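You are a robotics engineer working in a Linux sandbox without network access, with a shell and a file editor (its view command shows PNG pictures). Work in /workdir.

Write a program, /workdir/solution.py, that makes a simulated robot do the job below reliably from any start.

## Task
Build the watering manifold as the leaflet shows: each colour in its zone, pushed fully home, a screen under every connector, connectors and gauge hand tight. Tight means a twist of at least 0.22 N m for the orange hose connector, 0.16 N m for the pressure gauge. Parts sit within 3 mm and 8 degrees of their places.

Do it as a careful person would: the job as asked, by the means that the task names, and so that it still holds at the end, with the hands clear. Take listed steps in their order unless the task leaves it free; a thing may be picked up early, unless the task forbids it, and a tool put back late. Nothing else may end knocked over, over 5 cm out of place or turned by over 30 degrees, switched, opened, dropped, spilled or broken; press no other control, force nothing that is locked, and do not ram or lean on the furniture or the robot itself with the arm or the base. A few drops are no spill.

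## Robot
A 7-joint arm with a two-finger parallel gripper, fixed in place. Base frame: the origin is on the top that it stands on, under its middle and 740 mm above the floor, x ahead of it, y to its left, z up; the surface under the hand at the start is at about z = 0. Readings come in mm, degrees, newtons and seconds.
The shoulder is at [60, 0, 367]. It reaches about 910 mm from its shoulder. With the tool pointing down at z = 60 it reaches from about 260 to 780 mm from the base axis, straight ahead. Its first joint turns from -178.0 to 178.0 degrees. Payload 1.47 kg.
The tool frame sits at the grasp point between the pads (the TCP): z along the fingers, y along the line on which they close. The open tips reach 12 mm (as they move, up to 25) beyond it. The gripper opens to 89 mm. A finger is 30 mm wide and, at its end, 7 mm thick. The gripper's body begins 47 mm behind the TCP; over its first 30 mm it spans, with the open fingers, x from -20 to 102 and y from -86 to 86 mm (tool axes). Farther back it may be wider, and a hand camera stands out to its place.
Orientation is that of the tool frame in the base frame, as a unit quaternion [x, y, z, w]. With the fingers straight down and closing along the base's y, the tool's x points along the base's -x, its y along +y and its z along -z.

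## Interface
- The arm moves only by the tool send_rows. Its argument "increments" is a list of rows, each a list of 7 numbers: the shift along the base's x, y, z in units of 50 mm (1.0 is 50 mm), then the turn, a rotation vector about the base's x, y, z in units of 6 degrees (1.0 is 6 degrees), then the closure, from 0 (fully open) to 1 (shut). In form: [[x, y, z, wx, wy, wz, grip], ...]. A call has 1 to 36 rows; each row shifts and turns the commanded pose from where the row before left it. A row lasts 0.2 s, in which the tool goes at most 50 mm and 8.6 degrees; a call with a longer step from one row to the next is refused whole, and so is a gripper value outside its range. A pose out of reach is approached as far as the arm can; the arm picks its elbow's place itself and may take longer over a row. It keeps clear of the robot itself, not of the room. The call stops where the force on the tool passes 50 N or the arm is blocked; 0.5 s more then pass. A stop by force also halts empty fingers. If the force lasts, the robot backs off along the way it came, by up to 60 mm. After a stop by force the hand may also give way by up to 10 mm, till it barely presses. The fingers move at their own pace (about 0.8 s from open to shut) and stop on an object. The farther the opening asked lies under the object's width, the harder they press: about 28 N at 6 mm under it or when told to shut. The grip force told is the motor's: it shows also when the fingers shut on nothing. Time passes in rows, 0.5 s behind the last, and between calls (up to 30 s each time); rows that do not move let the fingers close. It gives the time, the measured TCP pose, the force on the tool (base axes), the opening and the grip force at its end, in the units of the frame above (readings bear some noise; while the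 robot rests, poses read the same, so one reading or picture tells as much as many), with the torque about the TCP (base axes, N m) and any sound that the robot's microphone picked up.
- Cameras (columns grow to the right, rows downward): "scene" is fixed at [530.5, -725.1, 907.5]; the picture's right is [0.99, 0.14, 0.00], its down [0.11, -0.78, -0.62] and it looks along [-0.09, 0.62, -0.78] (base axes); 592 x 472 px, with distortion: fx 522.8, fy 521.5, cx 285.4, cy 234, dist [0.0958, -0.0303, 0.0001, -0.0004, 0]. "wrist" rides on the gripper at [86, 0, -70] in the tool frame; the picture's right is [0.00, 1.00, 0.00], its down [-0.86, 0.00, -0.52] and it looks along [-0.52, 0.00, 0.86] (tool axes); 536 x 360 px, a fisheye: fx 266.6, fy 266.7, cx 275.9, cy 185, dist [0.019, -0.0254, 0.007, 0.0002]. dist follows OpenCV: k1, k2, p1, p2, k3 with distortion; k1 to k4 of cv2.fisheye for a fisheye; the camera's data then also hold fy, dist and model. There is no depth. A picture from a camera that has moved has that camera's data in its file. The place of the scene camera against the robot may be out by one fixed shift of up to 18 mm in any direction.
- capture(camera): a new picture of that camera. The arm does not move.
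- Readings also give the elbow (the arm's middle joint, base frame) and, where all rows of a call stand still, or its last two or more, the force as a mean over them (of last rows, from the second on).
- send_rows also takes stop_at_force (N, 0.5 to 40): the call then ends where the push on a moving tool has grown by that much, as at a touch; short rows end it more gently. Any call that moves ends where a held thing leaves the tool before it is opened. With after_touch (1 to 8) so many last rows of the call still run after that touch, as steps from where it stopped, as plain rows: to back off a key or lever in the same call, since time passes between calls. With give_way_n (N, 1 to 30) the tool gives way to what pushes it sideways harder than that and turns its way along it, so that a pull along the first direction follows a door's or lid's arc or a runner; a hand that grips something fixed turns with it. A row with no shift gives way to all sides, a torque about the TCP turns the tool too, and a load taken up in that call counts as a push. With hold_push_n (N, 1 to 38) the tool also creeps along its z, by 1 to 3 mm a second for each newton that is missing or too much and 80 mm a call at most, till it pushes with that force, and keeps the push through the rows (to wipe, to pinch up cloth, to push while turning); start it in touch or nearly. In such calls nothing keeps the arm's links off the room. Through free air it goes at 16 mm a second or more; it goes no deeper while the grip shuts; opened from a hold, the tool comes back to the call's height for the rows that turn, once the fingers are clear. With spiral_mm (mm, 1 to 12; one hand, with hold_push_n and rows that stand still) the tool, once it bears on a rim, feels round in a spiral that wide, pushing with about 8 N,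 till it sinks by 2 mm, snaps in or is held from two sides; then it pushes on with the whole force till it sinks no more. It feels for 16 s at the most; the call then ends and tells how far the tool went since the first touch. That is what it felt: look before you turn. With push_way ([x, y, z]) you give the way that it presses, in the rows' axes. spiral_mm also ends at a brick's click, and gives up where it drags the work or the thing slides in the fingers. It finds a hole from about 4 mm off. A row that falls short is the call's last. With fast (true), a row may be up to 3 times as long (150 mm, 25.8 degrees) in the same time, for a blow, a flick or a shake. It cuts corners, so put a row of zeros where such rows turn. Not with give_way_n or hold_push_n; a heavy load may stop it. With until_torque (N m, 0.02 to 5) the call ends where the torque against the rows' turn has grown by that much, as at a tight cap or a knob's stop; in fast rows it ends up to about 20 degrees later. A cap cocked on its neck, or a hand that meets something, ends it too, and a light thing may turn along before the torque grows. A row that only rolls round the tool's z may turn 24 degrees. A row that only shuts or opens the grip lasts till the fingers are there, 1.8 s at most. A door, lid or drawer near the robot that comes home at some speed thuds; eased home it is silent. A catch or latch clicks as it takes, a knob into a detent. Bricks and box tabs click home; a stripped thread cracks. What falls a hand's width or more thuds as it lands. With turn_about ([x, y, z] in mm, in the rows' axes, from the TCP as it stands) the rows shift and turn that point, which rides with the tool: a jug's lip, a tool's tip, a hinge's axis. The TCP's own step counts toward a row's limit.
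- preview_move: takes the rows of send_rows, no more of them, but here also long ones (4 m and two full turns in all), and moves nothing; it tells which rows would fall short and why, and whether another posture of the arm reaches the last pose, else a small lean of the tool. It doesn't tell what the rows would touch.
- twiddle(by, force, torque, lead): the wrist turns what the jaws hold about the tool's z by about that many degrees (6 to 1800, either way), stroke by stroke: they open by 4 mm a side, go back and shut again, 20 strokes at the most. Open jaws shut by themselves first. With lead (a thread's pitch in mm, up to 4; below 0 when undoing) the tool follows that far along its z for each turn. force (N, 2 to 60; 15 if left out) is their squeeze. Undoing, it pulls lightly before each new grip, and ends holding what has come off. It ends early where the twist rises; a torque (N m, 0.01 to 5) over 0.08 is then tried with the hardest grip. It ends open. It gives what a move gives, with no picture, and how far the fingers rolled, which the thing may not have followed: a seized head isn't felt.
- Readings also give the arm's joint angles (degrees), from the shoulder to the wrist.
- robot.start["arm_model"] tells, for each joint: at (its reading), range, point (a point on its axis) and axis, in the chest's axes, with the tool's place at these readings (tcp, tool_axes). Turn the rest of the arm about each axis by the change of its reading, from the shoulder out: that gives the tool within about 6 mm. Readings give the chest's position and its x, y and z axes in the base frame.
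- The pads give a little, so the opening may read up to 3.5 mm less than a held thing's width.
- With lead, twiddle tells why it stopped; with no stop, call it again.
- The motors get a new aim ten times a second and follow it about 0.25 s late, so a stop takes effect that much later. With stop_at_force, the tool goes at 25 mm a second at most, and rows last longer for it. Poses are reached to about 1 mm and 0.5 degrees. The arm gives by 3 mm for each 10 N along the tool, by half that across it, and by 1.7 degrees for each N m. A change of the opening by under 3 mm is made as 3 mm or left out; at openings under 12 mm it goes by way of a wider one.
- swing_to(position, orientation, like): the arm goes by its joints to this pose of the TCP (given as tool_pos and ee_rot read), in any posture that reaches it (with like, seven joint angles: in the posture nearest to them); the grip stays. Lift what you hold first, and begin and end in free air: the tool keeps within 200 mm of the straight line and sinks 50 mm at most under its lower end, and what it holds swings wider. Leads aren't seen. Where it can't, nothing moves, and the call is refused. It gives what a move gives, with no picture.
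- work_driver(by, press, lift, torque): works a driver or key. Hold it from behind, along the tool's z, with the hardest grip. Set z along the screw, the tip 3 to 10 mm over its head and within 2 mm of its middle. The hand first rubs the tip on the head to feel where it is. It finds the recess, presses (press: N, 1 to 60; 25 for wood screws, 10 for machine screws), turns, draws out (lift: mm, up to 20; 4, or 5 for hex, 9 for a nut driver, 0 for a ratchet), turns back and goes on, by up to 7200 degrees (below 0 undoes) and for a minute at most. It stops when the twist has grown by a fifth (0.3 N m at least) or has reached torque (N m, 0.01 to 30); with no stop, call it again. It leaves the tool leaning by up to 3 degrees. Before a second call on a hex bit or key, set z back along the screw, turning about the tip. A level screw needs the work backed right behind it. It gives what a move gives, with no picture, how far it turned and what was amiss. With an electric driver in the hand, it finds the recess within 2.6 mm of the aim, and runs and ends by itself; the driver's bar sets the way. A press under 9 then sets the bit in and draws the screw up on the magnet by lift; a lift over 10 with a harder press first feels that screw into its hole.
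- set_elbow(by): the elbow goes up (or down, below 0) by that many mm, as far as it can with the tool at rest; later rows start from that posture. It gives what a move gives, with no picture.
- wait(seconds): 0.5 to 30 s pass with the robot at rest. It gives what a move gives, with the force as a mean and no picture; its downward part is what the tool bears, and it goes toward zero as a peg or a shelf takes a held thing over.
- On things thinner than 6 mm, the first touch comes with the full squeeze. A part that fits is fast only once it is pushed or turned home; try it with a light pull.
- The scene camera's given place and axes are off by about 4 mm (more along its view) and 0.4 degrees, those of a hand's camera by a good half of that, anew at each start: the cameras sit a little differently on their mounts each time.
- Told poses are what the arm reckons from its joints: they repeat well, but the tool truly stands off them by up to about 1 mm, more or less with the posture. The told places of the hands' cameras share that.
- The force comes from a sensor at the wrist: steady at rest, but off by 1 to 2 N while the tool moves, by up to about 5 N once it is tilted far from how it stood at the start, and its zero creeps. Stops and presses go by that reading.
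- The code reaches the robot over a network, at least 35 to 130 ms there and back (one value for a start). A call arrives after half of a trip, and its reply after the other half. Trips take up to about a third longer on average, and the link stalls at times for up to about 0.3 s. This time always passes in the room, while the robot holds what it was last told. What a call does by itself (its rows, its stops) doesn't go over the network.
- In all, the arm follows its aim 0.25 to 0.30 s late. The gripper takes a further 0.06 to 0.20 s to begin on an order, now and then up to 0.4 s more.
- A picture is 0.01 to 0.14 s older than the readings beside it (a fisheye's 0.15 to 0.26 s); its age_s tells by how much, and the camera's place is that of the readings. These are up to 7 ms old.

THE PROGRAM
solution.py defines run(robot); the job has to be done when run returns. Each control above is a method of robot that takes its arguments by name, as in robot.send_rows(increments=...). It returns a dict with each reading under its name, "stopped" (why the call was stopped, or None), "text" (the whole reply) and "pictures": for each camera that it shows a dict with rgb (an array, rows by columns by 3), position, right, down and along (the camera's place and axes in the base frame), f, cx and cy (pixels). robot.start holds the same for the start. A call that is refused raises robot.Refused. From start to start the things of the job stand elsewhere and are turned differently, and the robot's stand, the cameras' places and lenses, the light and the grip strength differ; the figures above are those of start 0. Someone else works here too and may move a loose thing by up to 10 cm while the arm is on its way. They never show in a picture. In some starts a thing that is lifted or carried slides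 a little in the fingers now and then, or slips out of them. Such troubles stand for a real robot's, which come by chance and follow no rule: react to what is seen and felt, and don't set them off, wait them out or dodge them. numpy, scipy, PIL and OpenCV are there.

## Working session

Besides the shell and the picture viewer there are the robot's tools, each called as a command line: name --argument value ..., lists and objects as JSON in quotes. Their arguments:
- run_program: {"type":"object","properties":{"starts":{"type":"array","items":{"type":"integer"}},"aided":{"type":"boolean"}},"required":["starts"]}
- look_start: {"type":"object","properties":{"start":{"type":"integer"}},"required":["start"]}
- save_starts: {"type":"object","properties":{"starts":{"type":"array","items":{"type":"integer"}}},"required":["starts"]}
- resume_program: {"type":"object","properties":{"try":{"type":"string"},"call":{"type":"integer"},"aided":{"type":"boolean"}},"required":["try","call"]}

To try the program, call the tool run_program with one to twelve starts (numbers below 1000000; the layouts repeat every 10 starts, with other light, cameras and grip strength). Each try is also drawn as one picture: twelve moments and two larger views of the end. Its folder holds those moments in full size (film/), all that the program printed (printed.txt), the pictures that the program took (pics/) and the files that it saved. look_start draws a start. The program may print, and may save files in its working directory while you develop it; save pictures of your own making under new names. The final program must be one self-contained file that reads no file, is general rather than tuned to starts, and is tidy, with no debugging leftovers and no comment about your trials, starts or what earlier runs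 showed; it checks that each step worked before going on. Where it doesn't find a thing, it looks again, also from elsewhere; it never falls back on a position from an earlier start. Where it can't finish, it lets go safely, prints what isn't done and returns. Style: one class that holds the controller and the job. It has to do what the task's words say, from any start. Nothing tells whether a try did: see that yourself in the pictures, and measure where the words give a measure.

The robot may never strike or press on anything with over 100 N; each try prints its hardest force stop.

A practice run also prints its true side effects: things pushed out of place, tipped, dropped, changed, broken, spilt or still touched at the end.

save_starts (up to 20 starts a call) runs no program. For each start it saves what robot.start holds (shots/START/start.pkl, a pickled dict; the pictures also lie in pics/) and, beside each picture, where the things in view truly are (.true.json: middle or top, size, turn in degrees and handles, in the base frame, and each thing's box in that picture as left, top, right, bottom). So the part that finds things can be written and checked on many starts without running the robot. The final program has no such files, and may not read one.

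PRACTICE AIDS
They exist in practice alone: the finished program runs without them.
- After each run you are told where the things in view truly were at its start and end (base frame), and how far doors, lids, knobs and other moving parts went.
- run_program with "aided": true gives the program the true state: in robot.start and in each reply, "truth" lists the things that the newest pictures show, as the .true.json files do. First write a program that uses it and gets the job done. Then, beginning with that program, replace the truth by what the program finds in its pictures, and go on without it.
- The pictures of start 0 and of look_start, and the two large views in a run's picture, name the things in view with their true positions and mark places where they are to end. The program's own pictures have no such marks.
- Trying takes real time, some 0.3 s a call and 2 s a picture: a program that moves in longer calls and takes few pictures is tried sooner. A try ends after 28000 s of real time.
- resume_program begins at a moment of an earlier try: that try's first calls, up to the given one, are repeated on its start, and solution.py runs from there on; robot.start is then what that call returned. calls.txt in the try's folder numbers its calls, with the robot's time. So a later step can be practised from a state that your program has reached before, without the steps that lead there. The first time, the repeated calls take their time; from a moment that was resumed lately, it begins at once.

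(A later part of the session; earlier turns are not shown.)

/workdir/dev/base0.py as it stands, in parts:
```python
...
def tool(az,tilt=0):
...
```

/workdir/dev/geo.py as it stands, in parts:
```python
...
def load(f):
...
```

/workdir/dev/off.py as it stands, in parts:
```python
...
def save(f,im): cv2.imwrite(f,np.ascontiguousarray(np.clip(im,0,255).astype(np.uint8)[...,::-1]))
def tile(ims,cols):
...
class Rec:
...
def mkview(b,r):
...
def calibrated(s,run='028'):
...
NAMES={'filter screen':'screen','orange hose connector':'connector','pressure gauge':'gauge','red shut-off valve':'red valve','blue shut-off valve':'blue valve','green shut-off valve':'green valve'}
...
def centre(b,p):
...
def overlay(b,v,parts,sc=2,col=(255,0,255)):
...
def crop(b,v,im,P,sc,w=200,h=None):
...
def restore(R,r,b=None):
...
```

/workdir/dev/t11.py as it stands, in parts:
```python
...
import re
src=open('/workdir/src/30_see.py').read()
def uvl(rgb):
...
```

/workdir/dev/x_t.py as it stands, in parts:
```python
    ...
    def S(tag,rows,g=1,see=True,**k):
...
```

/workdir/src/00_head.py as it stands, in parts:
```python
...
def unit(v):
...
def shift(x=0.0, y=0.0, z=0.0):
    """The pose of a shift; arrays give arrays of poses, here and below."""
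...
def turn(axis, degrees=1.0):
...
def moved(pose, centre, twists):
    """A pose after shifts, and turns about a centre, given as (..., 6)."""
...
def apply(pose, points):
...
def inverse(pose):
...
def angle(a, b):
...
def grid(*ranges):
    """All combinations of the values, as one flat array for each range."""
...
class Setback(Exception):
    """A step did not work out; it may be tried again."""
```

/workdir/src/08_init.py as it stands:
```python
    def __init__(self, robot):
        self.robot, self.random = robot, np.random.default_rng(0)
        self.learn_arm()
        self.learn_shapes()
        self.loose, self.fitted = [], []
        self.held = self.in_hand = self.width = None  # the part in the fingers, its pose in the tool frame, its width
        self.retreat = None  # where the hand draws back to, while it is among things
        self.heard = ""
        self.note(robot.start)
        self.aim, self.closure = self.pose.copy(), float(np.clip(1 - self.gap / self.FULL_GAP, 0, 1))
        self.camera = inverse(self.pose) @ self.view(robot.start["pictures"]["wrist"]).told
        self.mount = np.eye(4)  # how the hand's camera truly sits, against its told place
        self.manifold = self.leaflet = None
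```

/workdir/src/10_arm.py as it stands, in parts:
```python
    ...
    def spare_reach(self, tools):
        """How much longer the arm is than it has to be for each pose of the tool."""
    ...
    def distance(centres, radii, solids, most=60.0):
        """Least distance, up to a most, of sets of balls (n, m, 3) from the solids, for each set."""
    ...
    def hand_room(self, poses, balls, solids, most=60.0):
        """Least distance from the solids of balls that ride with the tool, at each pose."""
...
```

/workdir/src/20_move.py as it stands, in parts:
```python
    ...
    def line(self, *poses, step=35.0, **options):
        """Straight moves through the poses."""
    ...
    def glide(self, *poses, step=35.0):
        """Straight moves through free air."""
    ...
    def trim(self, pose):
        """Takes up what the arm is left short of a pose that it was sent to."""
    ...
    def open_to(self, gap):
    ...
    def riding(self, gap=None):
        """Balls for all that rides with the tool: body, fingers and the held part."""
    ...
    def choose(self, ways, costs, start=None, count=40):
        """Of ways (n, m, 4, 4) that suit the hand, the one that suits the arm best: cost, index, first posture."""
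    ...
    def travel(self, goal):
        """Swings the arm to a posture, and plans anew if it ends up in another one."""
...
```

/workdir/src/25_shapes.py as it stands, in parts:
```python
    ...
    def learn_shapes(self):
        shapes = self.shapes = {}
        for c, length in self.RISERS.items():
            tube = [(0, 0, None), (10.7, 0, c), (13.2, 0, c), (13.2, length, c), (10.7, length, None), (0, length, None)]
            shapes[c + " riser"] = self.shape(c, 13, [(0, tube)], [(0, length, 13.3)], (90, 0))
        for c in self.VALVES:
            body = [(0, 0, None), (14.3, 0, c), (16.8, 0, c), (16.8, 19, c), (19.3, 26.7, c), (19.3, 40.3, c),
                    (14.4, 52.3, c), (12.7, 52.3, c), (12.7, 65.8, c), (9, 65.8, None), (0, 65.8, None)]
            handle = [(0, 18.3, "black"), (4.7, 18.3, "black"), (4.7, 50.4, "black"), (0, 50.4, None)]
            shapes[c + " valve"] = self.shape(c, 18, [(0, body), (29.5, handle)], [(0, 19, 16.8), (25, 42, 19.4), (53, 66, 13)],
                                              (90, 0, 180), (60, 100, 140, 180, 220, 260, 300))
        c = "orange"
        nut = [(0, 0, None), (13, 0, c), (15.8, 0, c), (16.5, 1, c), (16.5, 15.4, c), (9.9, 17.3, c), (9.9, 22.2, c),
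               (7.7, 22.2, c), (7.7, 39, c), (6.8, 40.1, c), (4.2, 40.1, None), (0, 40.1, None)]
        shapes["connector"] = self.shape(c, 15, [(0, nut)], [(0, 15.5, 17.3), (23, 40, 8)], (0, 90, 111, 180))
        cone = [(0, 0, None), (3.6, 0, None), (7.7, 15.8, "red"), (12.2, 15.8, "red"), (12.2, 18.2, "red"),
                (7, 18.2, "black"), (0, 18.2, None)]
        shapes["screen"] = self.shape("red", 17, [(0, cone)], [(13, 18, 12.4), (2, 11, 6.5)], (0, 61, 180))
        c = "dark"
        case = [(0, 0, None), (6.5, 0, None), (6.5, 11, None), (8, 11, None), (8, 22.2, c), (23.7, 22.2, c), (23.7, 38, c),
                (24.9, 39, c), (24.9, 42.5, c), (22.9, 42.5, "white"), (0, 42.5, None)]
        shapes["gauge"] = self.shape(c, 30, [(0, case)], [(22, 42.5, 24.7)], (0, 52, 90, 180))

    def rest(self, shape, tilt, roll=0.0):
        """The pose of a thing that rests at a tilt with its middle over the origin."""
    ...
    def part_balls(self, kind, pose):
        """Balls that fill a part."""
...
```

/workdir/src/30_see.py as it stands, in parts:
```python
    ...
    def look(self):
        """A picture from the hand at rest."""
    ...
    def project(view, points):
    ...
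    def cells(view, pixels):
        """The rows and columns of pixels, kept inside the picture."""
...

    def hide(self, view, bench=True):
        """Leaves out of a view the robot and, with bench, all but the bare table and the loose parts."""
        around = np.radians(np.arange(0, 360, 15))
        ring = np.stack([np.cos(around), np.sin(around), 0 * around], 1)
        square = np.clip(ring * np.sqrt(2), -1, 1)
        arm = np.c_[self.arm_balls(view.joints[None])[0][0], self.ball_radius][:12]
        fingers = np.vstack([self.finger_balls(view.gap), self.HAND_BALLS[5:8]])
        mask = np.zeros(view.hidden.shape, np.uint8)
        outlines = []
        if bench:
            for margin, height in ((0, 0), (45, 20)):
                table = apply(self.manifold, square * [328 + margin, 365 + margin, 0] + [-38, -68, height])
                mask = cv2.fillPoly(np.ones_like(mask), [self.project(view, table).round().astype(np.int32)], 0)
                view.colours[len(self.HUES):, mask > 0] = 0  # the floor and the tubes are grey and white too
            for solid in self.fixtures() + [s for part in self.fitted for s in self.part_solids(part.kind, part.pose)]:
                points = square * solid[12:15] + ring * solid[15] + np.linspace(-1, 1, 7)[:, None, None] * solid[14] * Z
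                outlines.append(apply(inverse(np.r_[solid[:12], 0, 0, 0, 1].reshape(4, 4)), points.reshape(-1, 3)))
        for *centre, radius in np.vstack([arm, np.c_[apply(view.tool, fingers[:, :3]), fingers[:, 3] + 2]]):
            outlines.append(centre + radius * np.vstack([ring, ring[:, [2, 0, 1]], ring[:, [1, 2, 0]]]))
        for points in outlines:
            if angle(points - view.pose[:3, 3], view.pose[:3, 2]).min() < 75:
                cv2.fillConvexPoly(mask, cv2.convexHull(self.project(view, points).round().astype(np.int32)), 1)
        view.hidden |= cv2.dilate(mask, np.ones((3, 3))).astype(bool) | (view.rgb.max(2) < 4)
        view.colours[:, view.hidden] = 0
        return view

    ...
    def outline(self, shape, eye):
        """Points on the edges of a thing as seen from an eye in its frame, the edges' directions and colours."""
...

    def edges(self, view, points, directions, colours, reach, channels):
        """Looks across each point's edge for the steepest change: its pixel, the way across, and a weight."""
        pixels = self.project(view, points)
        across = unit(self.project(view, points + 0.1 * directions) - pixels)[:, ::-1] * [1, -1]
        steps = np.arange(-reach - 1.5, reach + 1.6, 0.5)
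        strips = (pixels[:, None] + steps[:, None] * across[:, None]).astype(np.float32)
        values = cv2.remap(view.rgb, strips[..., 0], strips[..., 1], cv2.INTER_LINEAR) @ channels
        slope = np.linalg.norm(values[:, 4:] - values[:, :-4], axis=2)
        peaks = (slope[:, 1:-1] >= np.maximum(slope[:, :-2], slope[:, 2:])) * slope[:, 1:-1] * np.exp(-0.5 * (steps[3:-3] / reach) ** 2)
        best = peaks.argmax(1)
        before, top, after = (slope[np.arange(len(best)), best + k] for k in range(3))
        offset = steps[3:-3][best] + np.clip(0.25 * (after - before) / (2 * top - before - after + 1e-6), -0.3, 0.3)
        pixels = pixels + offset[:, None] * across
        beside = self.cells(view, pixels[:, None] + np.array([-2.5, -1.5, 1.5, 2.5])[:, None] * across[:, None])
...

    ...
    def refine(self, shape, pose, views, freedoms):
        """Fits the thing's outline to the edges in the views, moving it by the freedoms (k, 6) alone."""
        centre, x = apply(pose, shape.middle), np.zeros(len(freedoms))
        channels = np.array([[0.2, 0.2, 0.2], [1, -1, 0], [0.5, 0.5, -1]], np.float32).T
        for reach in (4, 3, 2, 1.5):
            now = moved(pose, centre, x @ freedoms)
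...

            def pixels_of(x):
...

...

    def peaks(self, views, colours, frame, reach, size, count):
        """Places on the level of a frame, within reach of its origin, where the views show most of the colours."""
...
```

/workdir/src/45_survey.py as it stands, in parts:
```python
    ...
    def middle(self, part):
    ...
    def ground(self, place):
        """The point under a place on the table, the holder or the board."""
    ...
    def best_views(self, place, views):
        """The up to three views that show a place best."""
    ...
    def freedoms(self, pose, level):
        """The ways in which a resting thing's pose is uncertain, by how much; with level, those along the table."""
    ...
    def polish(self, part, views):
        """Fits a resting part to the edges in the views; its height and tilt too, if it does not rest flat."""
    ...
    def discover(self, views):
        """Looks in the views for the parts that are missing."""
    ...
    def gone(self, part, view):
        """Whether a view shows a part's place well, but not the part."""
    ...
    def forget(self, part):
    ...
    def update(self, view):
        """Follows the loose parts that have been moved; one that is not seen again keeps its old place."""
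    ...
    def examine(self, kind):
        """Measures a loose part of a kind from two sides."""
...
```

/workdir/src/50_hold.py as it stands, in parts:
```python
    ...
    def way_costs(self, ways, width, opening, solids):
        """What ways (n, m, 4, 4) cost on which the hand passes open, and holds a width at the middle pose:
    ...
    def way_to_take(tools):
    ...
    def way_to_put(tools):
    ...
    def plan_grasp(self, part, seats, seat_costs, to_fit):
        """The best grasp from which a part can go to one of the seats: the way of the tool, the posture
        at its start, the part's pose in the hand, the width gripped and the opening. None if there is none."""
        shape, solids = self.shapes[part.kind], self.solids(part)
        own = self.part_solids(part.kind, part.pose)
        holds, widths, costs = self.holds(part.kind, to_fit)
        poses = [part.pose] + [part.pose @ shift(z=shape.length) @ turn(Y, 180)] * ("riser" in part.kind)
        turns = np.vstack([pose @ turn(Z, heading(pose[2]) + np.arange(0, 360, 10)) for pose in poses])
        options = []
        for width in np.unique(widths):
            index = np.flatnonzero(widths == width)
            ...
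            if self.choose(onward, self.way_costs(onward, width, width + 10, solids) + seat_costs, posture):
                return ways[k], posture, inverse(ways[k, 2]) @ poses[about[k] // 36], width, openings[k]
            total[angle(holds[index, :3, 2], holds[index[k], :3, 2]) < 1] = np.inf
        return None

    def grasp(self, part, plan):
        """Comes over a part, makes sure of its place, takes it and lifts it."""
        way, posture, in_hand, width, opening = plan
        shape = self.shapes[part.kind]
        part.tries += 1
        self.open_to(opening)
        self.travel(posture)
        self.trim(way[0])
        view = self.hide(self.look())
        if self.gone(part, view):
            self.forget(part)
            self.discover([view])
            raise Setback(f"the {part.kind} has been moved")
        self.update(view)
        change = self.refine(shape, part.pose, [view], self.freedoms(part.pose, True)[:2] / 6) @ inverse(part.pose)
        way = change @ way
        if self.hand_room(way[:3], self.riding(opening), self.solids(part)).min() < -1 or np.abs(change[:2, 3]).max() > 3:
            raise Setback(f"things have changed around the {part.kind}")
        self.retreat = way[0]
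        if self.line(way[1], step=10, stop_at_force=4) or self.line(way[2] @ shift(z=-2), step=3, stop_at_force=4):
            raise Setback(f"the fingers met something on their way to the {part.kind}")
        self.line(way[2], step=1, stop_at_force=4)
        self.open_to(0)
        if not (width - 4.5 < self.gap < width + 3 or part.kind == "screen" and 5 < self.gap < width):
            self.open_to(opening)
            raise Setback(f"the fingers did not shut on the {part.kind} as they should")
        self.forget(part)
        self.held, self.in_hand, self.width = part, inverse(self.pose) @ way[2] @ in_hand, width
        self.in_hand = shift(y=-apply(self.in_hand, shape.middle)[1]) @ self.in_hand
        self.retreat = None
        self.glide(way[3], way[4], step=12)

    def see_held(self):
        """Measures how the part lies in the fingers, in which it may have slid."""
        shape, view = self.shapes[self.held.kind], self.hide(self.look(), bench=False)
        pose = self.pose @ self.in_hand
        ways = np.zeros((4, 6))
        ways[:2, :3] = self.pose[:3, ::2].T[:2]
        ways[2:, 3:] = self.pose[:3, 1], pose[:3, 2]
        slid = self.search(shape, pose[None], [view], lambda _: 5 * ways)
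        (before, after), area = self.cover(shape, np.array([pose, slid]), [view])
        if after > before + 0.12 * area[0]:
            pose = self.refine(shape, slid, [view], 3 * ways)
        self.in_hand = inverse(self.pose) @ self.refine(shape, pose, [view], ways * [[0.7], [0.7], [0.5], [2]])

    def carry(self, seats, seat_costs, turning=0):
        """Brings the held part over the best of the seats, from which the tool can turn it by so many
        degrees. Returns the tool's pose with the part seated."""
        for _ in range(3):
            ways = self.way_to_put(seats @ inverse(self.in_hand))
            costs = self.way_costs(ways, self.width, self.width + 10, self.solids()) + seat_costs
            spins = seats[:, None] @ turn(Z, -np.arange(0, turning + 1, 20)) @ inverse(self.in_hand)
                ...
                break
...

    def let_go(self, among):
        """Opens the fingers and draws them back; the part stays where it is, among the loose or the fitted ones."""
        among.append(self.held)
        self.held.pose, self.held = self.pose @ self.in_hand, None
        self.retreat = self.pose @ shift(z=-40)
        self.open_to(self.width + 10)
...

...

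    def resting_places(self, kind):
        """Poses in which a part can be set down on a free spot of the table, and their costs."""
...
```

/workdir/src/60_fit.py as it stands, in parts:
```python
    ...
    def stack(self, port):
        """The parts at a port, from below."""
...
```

View /workdir/v/a.png

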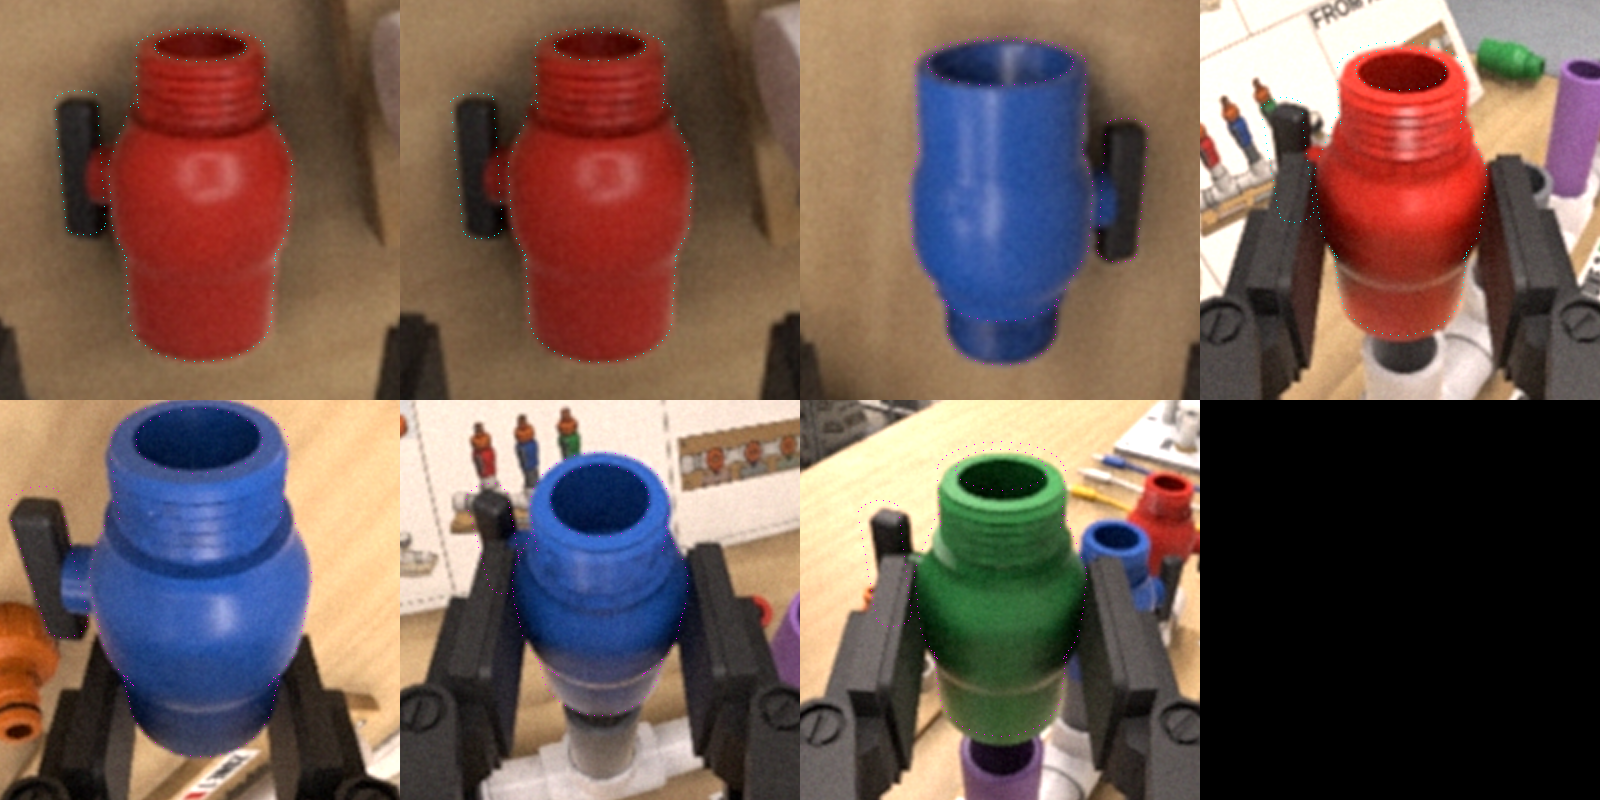

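```bash
cd /workdir && python3 - <<'E'
import re
p='src/25_shapes.py'; s=open(p).read()
s=s.replace("""                                              (90, 0, 180), (60, 100, 140, 180, 220, 260, 300))
""","""                                              (90, 0, 180), (60, 100, 140, 180, 220, 260, 300))
            shapes[c + " valve"].cylinders.append((21.5, 28, 40.6, 6.3))  # the handle's stem
""")
open(p,'w').write(s)
p='src/30_see.py'; s=open(p).read()
s=s.replace("""        channels = np.array([[0.2, 0.2, 0.2], [1, -1, 0], [0.5, 0.5, -1]], np.float32).T
""","").replace("colours, reach, channels)\n                     for view, (points","colours, reach, self.CHANNELS)\n                     for view, (points")
s=s.replace("""    def peaks(self""",'''    def on_edges(self, shape, poses, view, blur):
        """For each of some poses close to the first: the share of the thing's outline that runs along edges in the view."""
        image = cv2.GaussianBlur(np.sqrt(view.rgb) * 20, (0, 0), 0.8) @ self.CHANNELS
        slope = np.gradient(image, axis=1) + 1j * np.gradient(image, axis=0)
        grain = (slope ** 2).sum(2) / ((np.abs(slope) ** 2).sum(2) + 9) * ~view.hidden
        grain = cv2.GaussianBlur(grain.real, (0, 0), blur) + 1j * cv2.GaussianBlur(grain.imag, (0, 0), blur)
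        points, directions, _ = self.outline(shape, apply(inverse(poses[0]), view.pose[:3, 3]))
        pixels = self.project(view, apply(poses, points))
        along = unit(self.project(view, apply(poses[0], points + 0.1 * directions)) - pixels[0]) @ [1, -1j]
        return -(grain[self.cells(view, pixels)] * along ** 2).real.mean(1)

    def peaks(self''')
open(p,'w').write(s)
p='src/05_const.py'; s=open(p).read()
s=s.rstrip('\n')+"\n    CHANNELS = np.array([[0.2, 0.2, 0.2], [1, -1, 0], [0.5, 0.5, -1]], np.float32).T  # lightness and two contrasts of colour\n\n"
open(p,'w').write(s)
p='src/50_hold.py'; s=open(p).read()
a=s.index("    def see_held(self):"); b=s.index("    def carry(self")
s=s[:a]+'''    def see_held(self):
        """Measures how the part lies between the pads, along which it may have slid and turned."""
        shape, view = self.shapes[self.held.kind], self.hide(self.look(), bench=False)
        view.colours[:-1] = 1  # in the shade of the hand edges count, whatever their colours
        pose, ways = self.pose @ self.in_hand, np.zeros((4, 6))
        ways[:2, :3] = self.pose[:3, ::2].T[:2]
        ways[2:, 3:] = self.pose[:3, 1], pose[:3, 2]
        steps = np.array([0, *np.arange(1.5, 14, 1.5), *-np.arange(1.5, 14, 1.5)])
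        slides = np.stack(grid(steps, steps, (0, -3, 3, -6, 6, -10, 10, -14, 14), (0,)), 1)
        poses = moved(pose, apply(pose, shape.middle), slides @ ways)
        slid = poses[np.argsort(np.linalg.norm(slides, axis=1) / 600 - self.on_edges(shape, poses, view, 1.5))[:6:2]]
        poses = [self.refine(shape, pose, [view], ways * [[0.7], [0.7], [0.5], [2]])]
        poses += [self.refine(shape, pose, [view], ways * 2) for pose in slid]
        shares = np.array([self.on_edges(shape, pose[None], view, 0.6)[0] for pose in poses])
        shares[1:] *= 0.85
        self.in_hand = inverse(self.pose) @ poses[np.argmax(shares)]
        return shares

'''+s[b:]
open(p,'w').write(s)
E
cd dev; export OMP_NUM_THREADS=1 OPENBLAS_NUM_THREADS=1; cat > t26.py <<'E'
from off import *
rng=np.random.default_rng(1); ims=[]; t0=time.time(); n=0
runs=sys.argv[1:] or ('032_start6','033_start2','033_start5','033_start8')
for run in runs:
  R=Rec(f'/workdir/runs/{run}/rec.pkl'); b=None
  for r in R.rec:
    if not r['held'] or (run[:3]=='033' and r['call']>(890 if run[-1]=='5' else 1005)): continue
    b=restore(R,r,b); b.look=lambda: mkview(b,r); h0=b.in_hand.copy(); sh=b.shapes[b.held.kind]
    def diff(a,c):
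        d=apply(a,(0,0,0))-apply(c,(0,0,0)); d=d@c[:3,:3]; ax=a[:3,2]@c[:3,:3]
        return np.r_[np.hypot(d[0],d[1]),d[2],angle(a[:3,2],c[:3,2])]
    s=b.see_held(); h1=b.in_hand.copy(); n+=1
    T=[t for t in r['truth'] or [] if NAMES.get(t['name'],t['name'])==b.held.kind]
    c=lambda h: centre(b,SimpleNamespace(kind=b.held.kind,pose=b.pose@h))
    e=''
    if T:
        t=min(T,key=lambda t:np.linalg.norm(t['centre']-c(h0))); e='%s %s'%((c(h0)-t['centre']).round(1),(c(h1)-t['centre']).round(1))
    out=[]
    for k in range(4):
        a=rng.uniform(0,6.28); m=rng.uniform(3,11)
        b.in_hand=moved(h0,apply(h0,sh.middle),[m*np.cos(a),0,m*np.sin(a),0,rng.uniform(-7,7),0]); b.see_held(); out.append(diff(b.in_hand,h1)); n+=1
    out=np.abs(out)
    print(run[-1],r['call'],b.held.kind[:9],np.argmax(s),'%.2f'%s.max(),diff(h1,h0).round(1),e,'|',out.max(0).round(1),'BAD%d'%(out[:,0]>3).sum() if out[:,0].max()>3 else '')
print((time.time()-t0)/n)
E
python3 t26.py | sed 's/  */ /g'
```

```text
6 64 gauge 0 0.42 [0.5 0.3 0.2] [ 1.2 -0. -0.9] [ 1.4 -0.4 -0.6] | [3.1 1.6 2.9] BAD1
6 154 white ris 0 0.36 [ 0.1 -0.2 0.2] [ 1.4 -2. -1.1] [ 1.5 -2.2 -1.2] | [26.5 10.9 15.3] BAD2
6 196 grey rise 0 0.50 [ 0. -0.8 0.2] [ 1.7 -1.9 0.3] [ 1.7 -2. -0.5] | [1.8 1.1 0.8] 
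6 241 purple ri 0 0.48 [ 0.4 -0.1 0.1] [ 0.1 -2.1 0.2] [ 0.2 -1.6 0.1] | [1.1 2.5 1.9] 
2 61 gauge 0 0.42 [0.4 0.2 0.4] [-0.8 0.1 -0.2] [-0.9 0.4 -0. ] | [2.9 2.9 5.1] 
2 150 white ris 1 0.41 [ 0.7 -0.9 3.2] [-0.5 0. -0.3] [-0.2 -1. -1.2] | [2.3 4. 2.4] 
2 198 grey rise 0 0.48 [ 0.3 -1.5 0.7] | [1.4 0.9 0.3] 
2 245 purple ri 0 0.56 [ 0.3 -1.6 1. ] | [1.3 0.8 0.1] 
2 290 red valve 0 0.56 [ 1.6 -0.8 0.5] | [3.7 6.1 4.9] BAD2
2 341 blue valv 0 0.59 [ 1.4 -0.1 0.2] [-0.3 2.3 -0.3] [ 0.1 1.3 -0.4] | [3.8 1.2 0.6] BAD4
2 386 green val 0 0.54 [ 0.5 -0.5 0.8] [-0.4 -0.5 -0.3] [-0.6 -0.6 -0.9] | [0.1 0.5 0.4] 
2 430 screen 2 0.12 [ 13.3 -12. 5.9] [-0.2 0.2 0.2] [-11. -5.9 -11.9] | [34.8 17.4 11. ] BAD3
2 488 screen 2 0.17 [ 11.7 -11. 7.4] | [2.4 5.5 3. ] 
5 57 gauge 0 0.40 [ 0.2 -0.1 0.6] [-0.8 0.8 -0.3] [-0.6 0.4 -0.3] | [6.4 5.2 6.5] BAD2
5 155 white ris 0 0.45 [ 0.5 -1.8 0.5] [-0.2 0.3 0.2] [-0.1 -0.5 -1.6] | [1.5 4.1 2.2] 
5 195 grey rise 0 0.44 [ 0.1 -1.6 0.9] [-0.5 0.6 0.2] [-0.5 -0. -1.3] | [4. 1.8 0.9] BAD1
5 233 purple ri 0 0.54 [ 1.1 -1.5 0.1] [-0.4 0.2 -0.4] [-0.7 -0.8 -1.9] | [0.3 0.3 0.1] 
5 278 red valve 0 0.50 [1. 0.4 1.1] [ 0.2 -0.5 -0.8] [-0. -0. -0.4] | [0.2 1.6 1.9] 
5 325 blue valv 0 0.52 [0.2 0.1 0.3] [0.7 0.1 0.1] [ 0.9 -0.2 0.1] | [2.4 1.1 1.2] 
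5 375 green val 0 0.61 [ 0.2 -1.7 0.2] [ 0.5 -0.2 0.2] [-1.2 -0.4 -0.3] | [0.3 0.6 0.7] 
5 398 green val 0 0.46 [ 1.2 -0.8 1.7] [ 0. -0.2 -0.9] [ 0.1 -0.3 -1.6] | [2.9 1. 1.8] 
5 445 screen 3 0.34 [15.3 -9.9 3.3] [-0.1 0.6 0.4] [14.7 5.9 -9.5] | [20.9 4.8 9.4] BAD2
5 487 screen 2 0.35 [ 15.9 -10.7 3.5] [-0.2 0.1 0.4] [ 16.2 1.7 -10.3] | [ 8.4 6.7 12.3] BAD2
5 524 screen 1 0.15 [ 15.5 -13.8 9.9] [-0.3 0.3 0.8] [ -0.2 14.2 -13.1] | [31.9 9.8 7.8] BAD4
5 560 connector 0 0.53 [ 0.6 -0.4 0. ] [-0.1 0.4 0.7] [-0.1 1. 0.3] | [0.2 0.4 0.6] 
5 743 connector 0 0.52 [ 0.1 -0.4 0.1] [0.2 0.2 0.3] [ 0.1 0.3 -0.1] | [0.3 0.7 1.6] 
5 874 connector 0 0.57 [0.3 0.2 0.2] [0.1 0.3 0.3] [-0. 0.3 0.5] | [0. 0.1 0.4] 
8 59 gauge 0 0.45 [0.2 0.1 0.4] [ 0.7 0.4 -0.6] [ 0.4 0. -0.5] | [0.7 2.9 1.9] 
8 148 white ris 0 0.42 [ 0. -1. 0.2] [ 0.2 0.3 -0.1] [ 0.1 0.3 -1.1] | [11.1 5.1 7. ] BAD2
8 215 grey rise 0 0.39 [0.4 0. 0.3] [ 0.5 0.2 -0.2] [ 0.6 -0.3 -0.2] | [6.2 5.2 1.7] BAD1
8 259 purple ri 0 0.51 [ 0.3 -1.5 0.8] [ 0.5 -0.3 0.5] [ 0.6 0.1 -1.1] | [1.4 2.3 0.1] 
8 337 red valve 0 0.54 [ 1.4 -0.7 0.8] [ 0. -0.5 0.2] [ 0.2 0.4 -0.6] | [0.1 0.3 0.7] 
8 403 blue valv 0 0.55 [0.3 0.2 0.4] [-0.1 -0.9 -1.1] [-0.2 -0.7 -0.9] | [0. 0.1 0.2] 
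8 429 blue valv 0 0.51 [ 0.1 -0.2 0.3] [ 0. -0.4 -0.6] [ 0.2 -0.9 -0.8] | [0.5 0.9 0.3] 
8 473 green val 0 0.51 [ 1.3 -2.3 0.8] [0.3 0.4 1.6] [ 0.2 -0.2 -0.7] | [0.2 0.4 0.7] 
8 520 screen 3 0.26 [ 13.7 -10.2 10.2] [-0.4 -0.2 0.4] [-11.2 -11.1 -9.9] | [16. 5.9 13.1] BAD3
8 566 screen 1 0.31 [14.4 -8. 5.9] [ 0.8 -1.2 -0.8] [-0.4 14.1 -8.9] | [15.5 4.6 9.7] BAD4
8 605 screen 2 0.14 [ 9.6 -9.5 6.4] [-0.4 -1. -0.1] [-8.2 -4.6 -9.7] | [28.2 8.1 12.2] BAD3
8 642 connector 0 0.52 [0.6 0.1 0.1] [ 0.6 0.3 -0.1] [ 0.5 0.9 -0.1] | [0.2 0.2 0.5] 
8 789 connector 0 0.55 [0.7 0.3 0.1] [-0.3 -0.1 -0.2] [-0.2 0.6 0.1] | [0.4 0.5 0.4] 
8 989 connector 0 0.51 [0.2 1.2 0.4] [ 0.3 0.6 -0.4] [0.3 0.6 0.8] | [0.1 0.8 2.4] 
0.23945447410025247
```

```bash
cd /workdir/dev; export OMP_NUM_THREADS=1 OPENBLAS_NUM_THREADS=1; cat > t19.py <<'E'
from off import *
ims=[]
for a in sys.argv[1:]:
    run,calls=a.split(':'); R=Rec(f'/workdir/runs/{run}/rec.pkl')
    for r in R.rec:
        if str(r['call']) in calls.split(','):
            b=restore(R,r); v=b.hide(mkview(b,r),bench=False); p=SimpleNamespace(kind=b.held.kind,pose=b.pose@b.in_hand)
            im=overlay(b,v,[p],2)*1.3
            im[cv2.resize(v.hidden.astype(np.uint8),None,fx=2,fy=2)>0]+=[0,0,50]
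            ims.append(crop(b,v,im,b.middle(p),2,330))
save('../v/a.png',tile(ims,4))
E
python3 t19.py 033_start5:445,524,57,155,560 033_start2:488,290 032_start6:154
```

```text
(no output)
```

View /workdir/v/a.png

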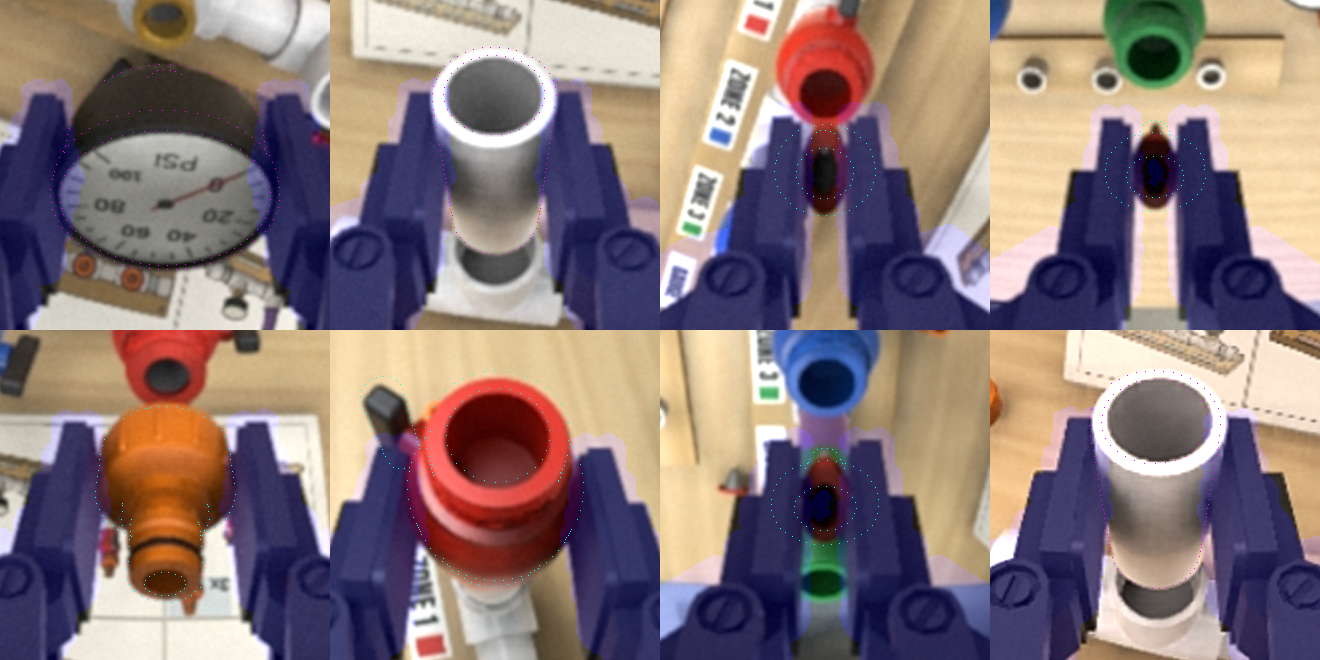

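```bash
cd /workdir && python3 - <<'E'
p='src/50_hold.py'; s=open(p).read()
a=s.index("    def see_held(self):"); b=s.index("    def carry(self")
s=s[:a]+'''    def has_slid(self):
        """Looks whether the held part has slid along the pads, and if so, where it now lies."""
        shape, view = self.shapes[self.held.kind], self.hide(self.look(), bench=False, margin=-1)
        pose, ways = self.pose @ self.in_hand, np.array([[*self.pose[:3, 0], 0, 0, 0], [*self.pose[:3, 2], 0, 0, 0], [0, 0, 0, *self.pose[:3, 1]]])
        steps = np.array([0, *range(1, 14), *range(-13, 0)])
        slides = np.stack(grid(steps, steps, steps[steps % 2 == 0]), 1)
        poses = moved(pose, apply(pose, shape.middle), slides @ ways)
        shares = self.on_edges(shape, poses, view) - np.linalg.norm(slides, axis=1) / 400
        slid = shares.max() > 0.04 + shares[np.linalg.norm(slides, axis=1) < 3].max()
        self.dbg = shares.max(), shares[np.linalg.norm(slides, axis=1) < 3].max(), slides[np.argmax(shares)]
        if slid:
            self.in_hand = inverse(self.pose) @ poses[np.argmax(shares)]
        return slid

'''+s[b:]
open(p,'w').write(s)
p='src/30_see.py'; s=open(p).read()
s=s.replace("def hide(self, view, bench=True):","def hide(self, view, bench=True, margin=2):").replace("fingers[:, 3] + 2]","fingers[:, 3] + margin]").replace("for margin, height in ((0, 0), (45, 20)):","for beyond, height in ((0, 0), (45, 20)):").replace("[328 + margin, 365 + margin, 0]","[328 + beyond, 365 + beyond, 0]")
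s=s.replace("def on_edges(self, shape, poses, view, blur):","def on_edges(self, shape, poses, view):").replace("(0, 0), blur)","(0, 0), 1)")
open(p,'w').write(s)
E
cd dev; export OMP_NUM_THREADS=1 OPENBLAS_NUM_THREADS=1; cat > t26.py <<'E'
from off import *
rng=np.random.default_rng(1); ims=[]; t0=time.time(); n=0
runs=sys.argv[1:] or ('032_start6','033_start2','033_start5','033_start8'); S={}
for run in runs:
  R=Rec(f'/workdir/runs/{run}/rec.pkl'); b=None
  for r in R.rec:
    if not r['held'] or r['held'][0]=='screen' or (run[:3]=='033' and r['call']>(890 if run[-1]=='5' else 1005)): continue
    b=restore(R,r,b); b.look=lambda: mkview(b,r); h0=b.in_hand.copy(); sh=b.shapes[b.held.kind]
    def diff(a,c):
        d=apply(a,(0,0,0))-apply(c,(0,0,0)); d=d@c[:3,:3]
        return np.r_[np.hypot(d[0],d[1]),d[2],angle(a[:3,2],c[:3,2])]
    s=b.has_slid(); n+=1; k=b.held.kind.split()[-1] if 'white' not in b.held.kind else 'white'
    if b.dbg[0]-b.dbg[1]>0.015: print(run,r['call'],b.held.kind,s,b.dbg)
    for _ in range(6):
        a=rng.uniform(0,6.28); m=rng.uniform(5,11)
        b.in_hand=moved(h0,apply(h0,sh.middle),[m*np.cos(a),0,m*np.sin(a),0,rng.uniform(-7,7),0]); s=b.has_slid(); S.setdefault(k,[]).append([s,*np.abs(diff(b.in_hand,h0))]); n+=1
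for k,v in S.items():
    v=np.array(v); d=v[v[:,0]>0,1:]; print(k,len(v),'found %.2f'%v[:,0].mean(),'median',np.median(d,0),'90%',np.percentile(d,90,axis=0),'max',d.max(0))
print((time.time()-t0)/n)
E
python3 t26.py | sed 's/  */ /g'
```

```text
032_start6 154 white riser False (np.float64(0.475554129962439), np.float64(0.44469268375616355), array([-3, 3, -2]))
033_start2 150 white riser False (np.float64(0.5688118642010503), np.float64(0.5394479648497006), array([-3, 3, -4]))
033_start2 198 grey riser False (np.float64(0.5383399287311189), np.float64(0.5193848403323267), array([-4, 3, -2]))
033_start2 341 blue valve False (np.float64(0.685260378499067), np.float64(0.668725636046029), array([-2, 4, 0]))
033_start5 195 grey riser False (np.float64(0.5293186569430606), np.float64(0.5132652446804625), array([-5, 5, -2]))
033_start5 398 green valve False (np.float64(0.588295421194961), np.float64(0.5704779984227193), array([-3, 3, 0]))
033_start5 560 connector False (np.float64(0.675550913240755), np.float64(0.6563241579980801), array([-2, 3, 2]))
033_start5 743 connector False (np.float64(0.6369791586483494), np.float64(0.6169689326381209), array([-2, 3, 4]))
033_start8 148 white riser False (np.float64(0.5372277102682119), np.float64(0.5091941598391567), array([ -1, -6, -10]))
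033_start8 215 grey riser True (np.float64(0.5312250675513405), np.float64(0.4910428593126336), array([-3, 4, -2]))
gauge 24 found 0.92 median [0.83 0.89 1.25] 90% [1.9 1.59 2.53] max [2. 2.42 2.58]
white 24 found 0.83 median [1.53 3.16 3.67] 90% [11.21 5.56 9.21] max [13.88 6.64 9.81]
riser 48 found 0.92 median [1.81 3.05 1.08] 90% [3.3 4.63 2.25] max [8.51 5.52 6.7 ]
valve 66 found 0.94 median [0.86 2.26 1.28] 90% [3.04 3.32 2.6 ] max [5.94 3.91 3.85]
connector 36 found 0.97 median [0.57 1.11 2.16] 90% [2.15 3.39 4.1 ] max [2.55 3.57 4.81]
0.1638159060374999
```

```bash
cd /workdir && python3 - <<'E'
p='src/50_hold.py'; s=open(p).read()
def sub(a,b):
    global s
    assert s.count(a)==1,(a,s.count(a)); s=s.replace(a,b)
sub('''        """The best grasp from which a part can go to one of the seats: the way of the tool, the posture
        at its start, the part's pose in the hand, the width gripped and the opening. None if there is none."""
''','''        """The best grasp from which a part can go to one of the seats, or None: the way of the tool, the posture
        at its start, the part's pose in the hand, the width gripped, the opening before and the least one after."""
''')
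sub('''("riser" in part.kind)
''','''("riser" in part.kind)
        if part.kind in self.tops:
            poses = [max(poses, key=lambda pose: pose[:3, 2] @ self.tops[part.kind])]
''')
sub('''                return ways[k], posture, inverse(ways[k, 2]) @ poses[about[k] // 36], width, openings[k]
''','''                return SimpleNamespace(way=ways[k], posture=posture, in_hand=inverse(ways[k, 2]) @ poses[about[k] // 36],
                                       width=width, opening=openings[k], least=5 if part.kind == "screen" else width - 4.5)
''')
a=s.index("    def grasp(self"); b=s.index("    def let_go(")
s=s[:a]+'''    def grasp(self, part, plan):
        """Comes over a part, makes sure of its place, takes it and lifts it."""
        shape = self.shapes[part.kind]
        part.tries += 1
        self.open_to(plan.opening)
        self.travel(plan.posture)
        self.trim(plan.way[0])
        view = self.hide(self.look())
        if self.gone(part, view):
            self.forget(part)
            self.discover([view])
            raise Setback(f"the {part.kind} has been moved")
        self.update(view)
        change = self.refine(shape, part.pose, [view], self.freedoms(part.pose, True)[:2] / 6) @ inverse(part.pose)
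        way = change @ plan.way
        if self.hand_room(way[:3], self.riding(plan.opening), self.solids(part)).min() < -1 or np.abs(change[:2, 3]).max() > 3:
            raise Setback(f"things have changed around the {part.kind}")
        self.retreat = way[0]
        if self.line(way[1], step=10, stop_at_force=4) or self.line(way[2] @ shift(z=-2), step=3, stop_at_force=4):
            raise Setback(f"the fingers met something on their way to the {part.kind}")
        self.line(way[2], step=1, stop_at_force=4)
        self.open_to(0)
        if not plan.least < self.gap < plan.width + 3:
            raise Setback(f"the fingers shut to {self.gap:.0f} mm on the {part.kind}, not to {plan.width:.0f} mm")
        self.forget(part)
        self.held, self.in_hand, self.width = part, inverse(self.pose) @ way[2] @ plan.in_hand, plan.width
        self.in_hand = shift(y=-apply(self.in_hand, shape.middle)[1]) @ self.in_hand
        self.retreat = None
        self.glide(*way[3:], step=12)

    def has_slid(self):
        """Looks whether the held part's outline suits another place between the pads better than its own."""
        shape, view = self.shapes[self.held.kind], self.hide(self.look(), bench=False, margin=-1)
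        steps = np.array([0, *range(1, 14), *range(-13, 0)])
        x, z, turned = grid(steps, steps, steps[steps % 2 == 0])
        middle, far = apply(self.in_hand, shape.middle), np.linalg.norm([x, z, turned], axis=0)
        poses = self.pose @ shift(x, 0, z) @ shift(*middle) @ turn(Y, turned) @ shift(*-middle) @ self.in_hand
        shares = self.on_edges(shape, poses, view) - far / 400
        return shares.max() > shares[far < 3].max() + 0.055

    def carry(self, seats, seat_costs, turning=0):
        """Brings the held part over the best of the seats, from which the tool can turn it by so many
        degrees. Returns the tool's pose with the part seated."""
        ways = self.way_to_put(seats @ inverse(self.in_hand))
        costs = self.way_costs(ways, self.width, self.width + 10, self.solids()) + seat_costs
        spins = seats[:, None] @ turn(Z, -np.arange(0, turning + 1, 20)) @ inverse(self.in_hand)
        return self.go(np.concatenate([ways[:, :1], spins] + [ways[:, 2:]] * (not turning), 1), costs)[1]

'''+s[b:]
sub('''        self.held.pose, self.held = self.pose @ self.in_hand, None
''','''        self.held.pose = self.pose @ self.in_hand
        if self.held.kind in self.tops:
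            self.tops[self.held.kind] = self.held.pose[:3, 2]
        self.held = None
''')
a=s.index("    def resting_places(")
s=s[:a]+'''    def crowding(self, spots, solids):
        """How awkward it is to take a thing from each of some spots on the table."""
        x, y, _ = apply(inverse(self.manifold), spots).T
        low, high = (self.distance(spots[:, None] + height * Z, 0, solids[1:], most) for height, most in ((10, 80), (130, 120)))
        costs = (80 - low) / 10 + (120 - high) / 20 + np.abs(np.linalg.norm(spots, axis=1) - 480) / 80
        return np.where((np.abs(x + 38) < 280) & (np.abs(y + 68) < 310), costs, np.inf)

    def resting_places(self, kind):
        """Poses in which a part can be set down on a free spot of the table, and their costs."""
        spots = apply(self.manifold, np.stack(grid(np.arange(-280, 231, 30), np.arange(-360, -150, 30), (0,)), 1))
        spot = spots[np.argmin(self.crowding(spots, self.solids()))]
        shape, seats, costs = self.shapes[kind], [], []
        for tilt in shape.tilts:
            rolls = (0,) if tilt % 180 == 0 else (60, 300) if "valve" in kind else range(0, 360, 30)
            seats += [shift(*spot) @ turn(Z, np.arange(0, 360, 40)) @ self.rest(shape, tilt, roll) for roll in rolls]
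            costs += [0 if tilt == shape.tilts[0] else 8 + tilt / 10] * 9 * len(rolls)
        return np.vstack(seats), np.array(costs)

    def lower(self, tool):
        """Lowers the held part, to about a pose of the tool, till it touches the table, and leaves it there."""
        if self.pose[2, 3] < tool[2, 3] + 12 or not self.line(shift(z=12) @ tool, step=5, stop_at_force=3):
            self.line(shift(z=-8) @ tool, step=1, stop_at_force=2)
        self.let_go(self.loose)

    def set_down(self):
        self.lower(self.carry(*self.resting_places(self.held.kind)))

    def pinches(self, part, solids):
        """Ways on which the pads can pinch a loose part, if only askew or by an edge; the widths, and costs."""
        shape = self.shapes[part.kind]
        s, azimuth, lean, roll, off, depth = self.random.uniform([0, 0, 0, 0, -13, -2], [shape.length, 360, 60, 360, 13, 16], (12000, 6)).T
        tips = shift(*apply(part.pose, s[:, None] * Z).T) @ turn(Z, azimuth) @ turn(Y, 180 - lean) @ turn(Z, roll) @ shift(off, 0, depth)
        tools = tips @ shift(z=-24)
        tips = tips[(self.spare_reach(tools) > 2) & (self.hand_room(tools, np.array(self.HAND_BALLS, float), solids, 6.0) > 3)][:4000]
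        skin = np.array([(x + r * np.cos(a), r * np.sin(a), s) for x, low, high, r in shape.cylinders
                         for s in np.linspace(low, high, int((high - low) / 2) + 2) for a in np.radians(range(0, 360, 12))])
        found = []
        for tip in tips:
            points = apply(inverse(tip) @ part.pose, skin)
            beyond = np.maximum(np.abs(points[:, 0]) - 15, points[:, 2])  # how far outside the pads
            inner, outer = points[beyond < -2], points[beyond < 1.5]
            if len(inner) > 10 and 8 < np.ptp(outer[:, 1]) < 76:
                (low, high), width = np.percentile(outer[:, 1], (0, 100)), np.ptp(outer[:, 1])
                slope = max(high - inner[:, 1].max(), inner[:, 1].min() - low) / 3.5
                skew = np.linalg.norm((outer[outer[:, 1] > high - 1].mean(0) - outer[outer[:, 1] < low + 1].mean(0))[::2]) / width
                if max(slope, skew) < 0.55:
                    found.append((tip @ shift(0, (low + high) / 2, -self.tip(width)), 2 * np.ceil(width / 2), 14 * slope + 8 * skew))
        tools, widths, costs = (np.array(column) for column in zip(*found)) if found else (np.zeros((0, 4, 4)), *np.zeros((2, 0)))
        ways = self.way_to_take(tools)[:, :3]
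        for width in np.unique(widths):
            costs[widths == width] += self.way_costs(ways[widths == width][:, [0, 2, 1]], width, width + 8, solids)
        return ways, widths, costs

    def shift_aside(self, part):
        """Moves a part that offers no proper hold to a freer spot close by, low over the table."""
        solids, place = self.solids(part), self.ground(self.middle(part))
        far, azimuth, lift = grid((40, 70, 100, 140, 190), np.arange(0, 360, 15), (3, 25, 50))
        moves = (turn(Z, azimuth) @ shift(far))[:, :3, 3]
        paths = shift(z=lift[:, None]) @ shift(*moves.T[..., None] * np.linspace(0, 1, 10))
        room = self.hand_room(paths, self.part_balls(part.kind, part.pose), solids[1:], 6.0)
        move_costs = np.where(room.min(1) > np.minimum(room[:, 0], 5) - 0.3, self.crowding(place + moves, solids) + far / 100 + lift / 25, np.inf)
        ways, widths, costs = self.pinches(part, solids)
        reached = self.choose
        pinch, move = grid(np.argsort(costs)[:60], np.argsort(move_costs)[:30])
        ways, widths = np.concatenate([ways[pinch], paths[move] @ ways[pinch, 2:]], 1), widths[pinch]
        costs = costs[pinch] + move_costs[move]
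        for width in np.unique(widths):
            index = widths == width
            costs[index] += np.where(self.hand_room(ways[index, 3:], self.riding(width + 8), solids, 2.0).min(1) > 0.8, 0, np.inf)
        best = self.choose(ways, costs)
        self.dbg = costs, ways, widths, best, move, moves, lift
        if best is None:
            raise Setback(f"there is no way to take the {part.kind}")
        way, width = ways[best[1]], widths[best[1]]
        self.grasp(part, SimpleNamespace(way=way[:4], posture=best[2], in_hand=inverse(way[2]) @ part.pose,
                                         width=width, opening=width + 8, least=5))
        self.line(way[-1], step=5, stop_at_force=8)
        self.lower(shift(z=way[2, 2, 3] - self.aim[2, 3] + self.manifold[2, 3] - place[2]) @ self.aim)

    def fetch(self, kind, seats):
        """Takes a part so that it can be fitted. One that lies too awkwardly is first set down better."""
        for _ in range(5):
            part = self.examine(kind)
            plan = self.plan_grasp(part, seats, np.zeros(len(seats)), to_fit=True)
            if plan:
                return self.grasp(part, plan)
            plan = self.plan_grasp(part, *self.resting_places(kind), to_fit=False)
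            if plan:
                self.grasp(part, plan)
                self.set_down()
            else:
                part.tries += 1
                self.shift_aside(part)
        raise Setback(f"the {kind} does not come to lie so that it can be fitted")

'''
open(p,'w').write(s)
p='src/08_init.py'; s=open(p).read()
sub('''        self.heard = ""
''','''        self.tops = {}  # for risers that have been tried the wrong way up: where their upper ends point
        self.heard = ""
''')
open(p,'w').write(s)
E
cd dev; export OMP_NUM_THREADS=1 OPENBLAS_NUM_THREADS=1; cat > t27.py <<'E'
from off import *
def cases():
    R=Rec('/workdir/runs/032_start6/rec.pkl'); r=[r for r in R.rec if r['call']==277][0]; b=restore(R,r); yield b,[p for p in b.loose if p.kind=='red valve'][0]
    R=Rec('/workdir/runs/033_start2/rec.pkl'); r=[r for r in R.rec if r['call']==520][0]; b=restore(R,r); yield b,[p for p in b.loose if p.kind=='screen'][0]
    for s,kind,xy in ((0,'connector',(263,195)),(9,'purple riser',(-127,-67))):
        R,b,views=calibrated(s); views=[b.hide(v) for v in views[1:]]; b.loose=pickle.load(open(f'../v/loose{s}.pkl','rb')); b.joints=views[-1].joints
        p=min((p for p in b.loose if p.kind==kind),key=lambda p:np.linalg.norm(apply(inverse(b.manifold),b.middle(p))[:2]-xy)); b.polish(p,b.best_views(b.middle(p),views)); yield b,p
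class Stop(Exception): pass
for b,p in cases():
    print(p.kind,apply(inverse(b.manifold),b.middle(p)),b.middle(p))
    def g(*a): raise Stop
    b.grasp=g
    for k in range(3):
        t0=time.time()
        try: b.shift_aside(p)
        except (Stop,Setback): pass
        costs,ways,widths,best,move,moves,lift=b.dbg
        if best is None: print('  none',np.isfinite(costs).sum(),costs.min(),'%.1fs'%(time.time()-t0)); continue
        T=ways[best[1],2]; h=inverse(p.pose)@T; w=widths[best[1]]
        print('  n',np.isfinite(costs).sum(),'cost %.1f %.1f lean %d w %d'%(best[0],costs[best[1]],angle(T[:3,2],-Z),w),'close/axis %d'%angle(h[:3,1],Z),'tilt y %d'%(90-angle(T[:3,1],Z)),'tip',apply(h,(0,0,b.tip(w))).round(),'move',moves[move[best[1]]].round(),lift[move[best[1]]],best[2].round(),'%.1fs'%(time.time()-t0))
E
python3 t27.py
```

```text
red valve [282.06 177.99  19.45] [178.89 -64.53  17.31]
  none 7 18.934450826088245 0.8s
  n 9 cost 28.5 24.2 lean 35 w 42 close/axis 75 tilt y -30 tip [-1.  1. 36.] move [50. 87.  0.] 50 [  77.   57.  -63.  145. -140.  -44.   41.] 0.8s
  n 28 cost 23.3 19.4 lean 27 w 26 close/axis 91 tilt y -26 tip [-1.  0. 74.] move [50. 87.  0.] 50 [  64.   62.  -71.  146. -125.  -59.   28.] 1.0s
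screen [150.05 -67.88   9.77] [309.51 131.13   7.73]
  n 466 cost 8.2 8.1 lean 22 w 26 close/axis 88 tilt y 19 tip [ 1.  1. 24.] move [-49. 184.   0.] 3 [ 37.  14.   1. 146. -15.  42.  47.] 1.2s
  n 393 cost 8.2 7.7 lean 24 w 26 close/axis 85 tilt y 21 tip [-7. -6.  6.] move [-49. 184.   0.] 3 [ 43.   8.   0. 157. -52.  31.  88.] 1.2s
  n 563 cost 9.1 6.0 lean 0 w 26 close/axis 145 tilt y 0 tip [ 8. -8.  5.] move [ 49. 184.   0.] 25 [ 24.   5.   4. 165.  -2.  11. -35.] 1.3s
connector [263.34 194.99  14.38] [ 872.63 -121.53   14.24]
  n 25 cost 22.9 20.2 lean 52 w 16 close/axis 95 tilt y -5 tip [-0. -0. 36.] move [-87. -50.   0.] 3 [-33.  71.  25.  65.  51.  28. -99.] 0.6s
  n 26 cost 29.2 25.3 lean 59 w 18 close/axis 107 tilt y -17 tip [ 5. -0. 41.] move [-87. -50.   0.] 3 [-28.  72.  13.  61.  73.  39. -98.] 0.7s
  none 0 inf 0.3s
purple riser [-127.    -67.24   13.2 ] [586.93 130.31  11.57]
  n 280 cost 12.7 12.1 lean 16 w 28 close/axis 91 tilt y 15 tip [ 1. -1. 89.] move [68. 18.  0.] 3 [ 15.  43.   5.  96. -28.  46.  40.] 1.3s
  n 322 cost 13.4 12.1 lean 27 w 28 close/axis 89 tilt y 27 tip [ 0. -1. 28.] move [ 49. 184.   0.] 50 [ 24.  40.   4. 103. -37.  53.  53.] 1.2s
  n 503 cost 13.3 11.9 lean 16 w 28 close/axis 89 tilt y -16 tip [-1.  1. 78.] move [68. 18.  0.] 3 [  12.   45.   10.   91.  -28.   55. -141.] 1.2s
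```

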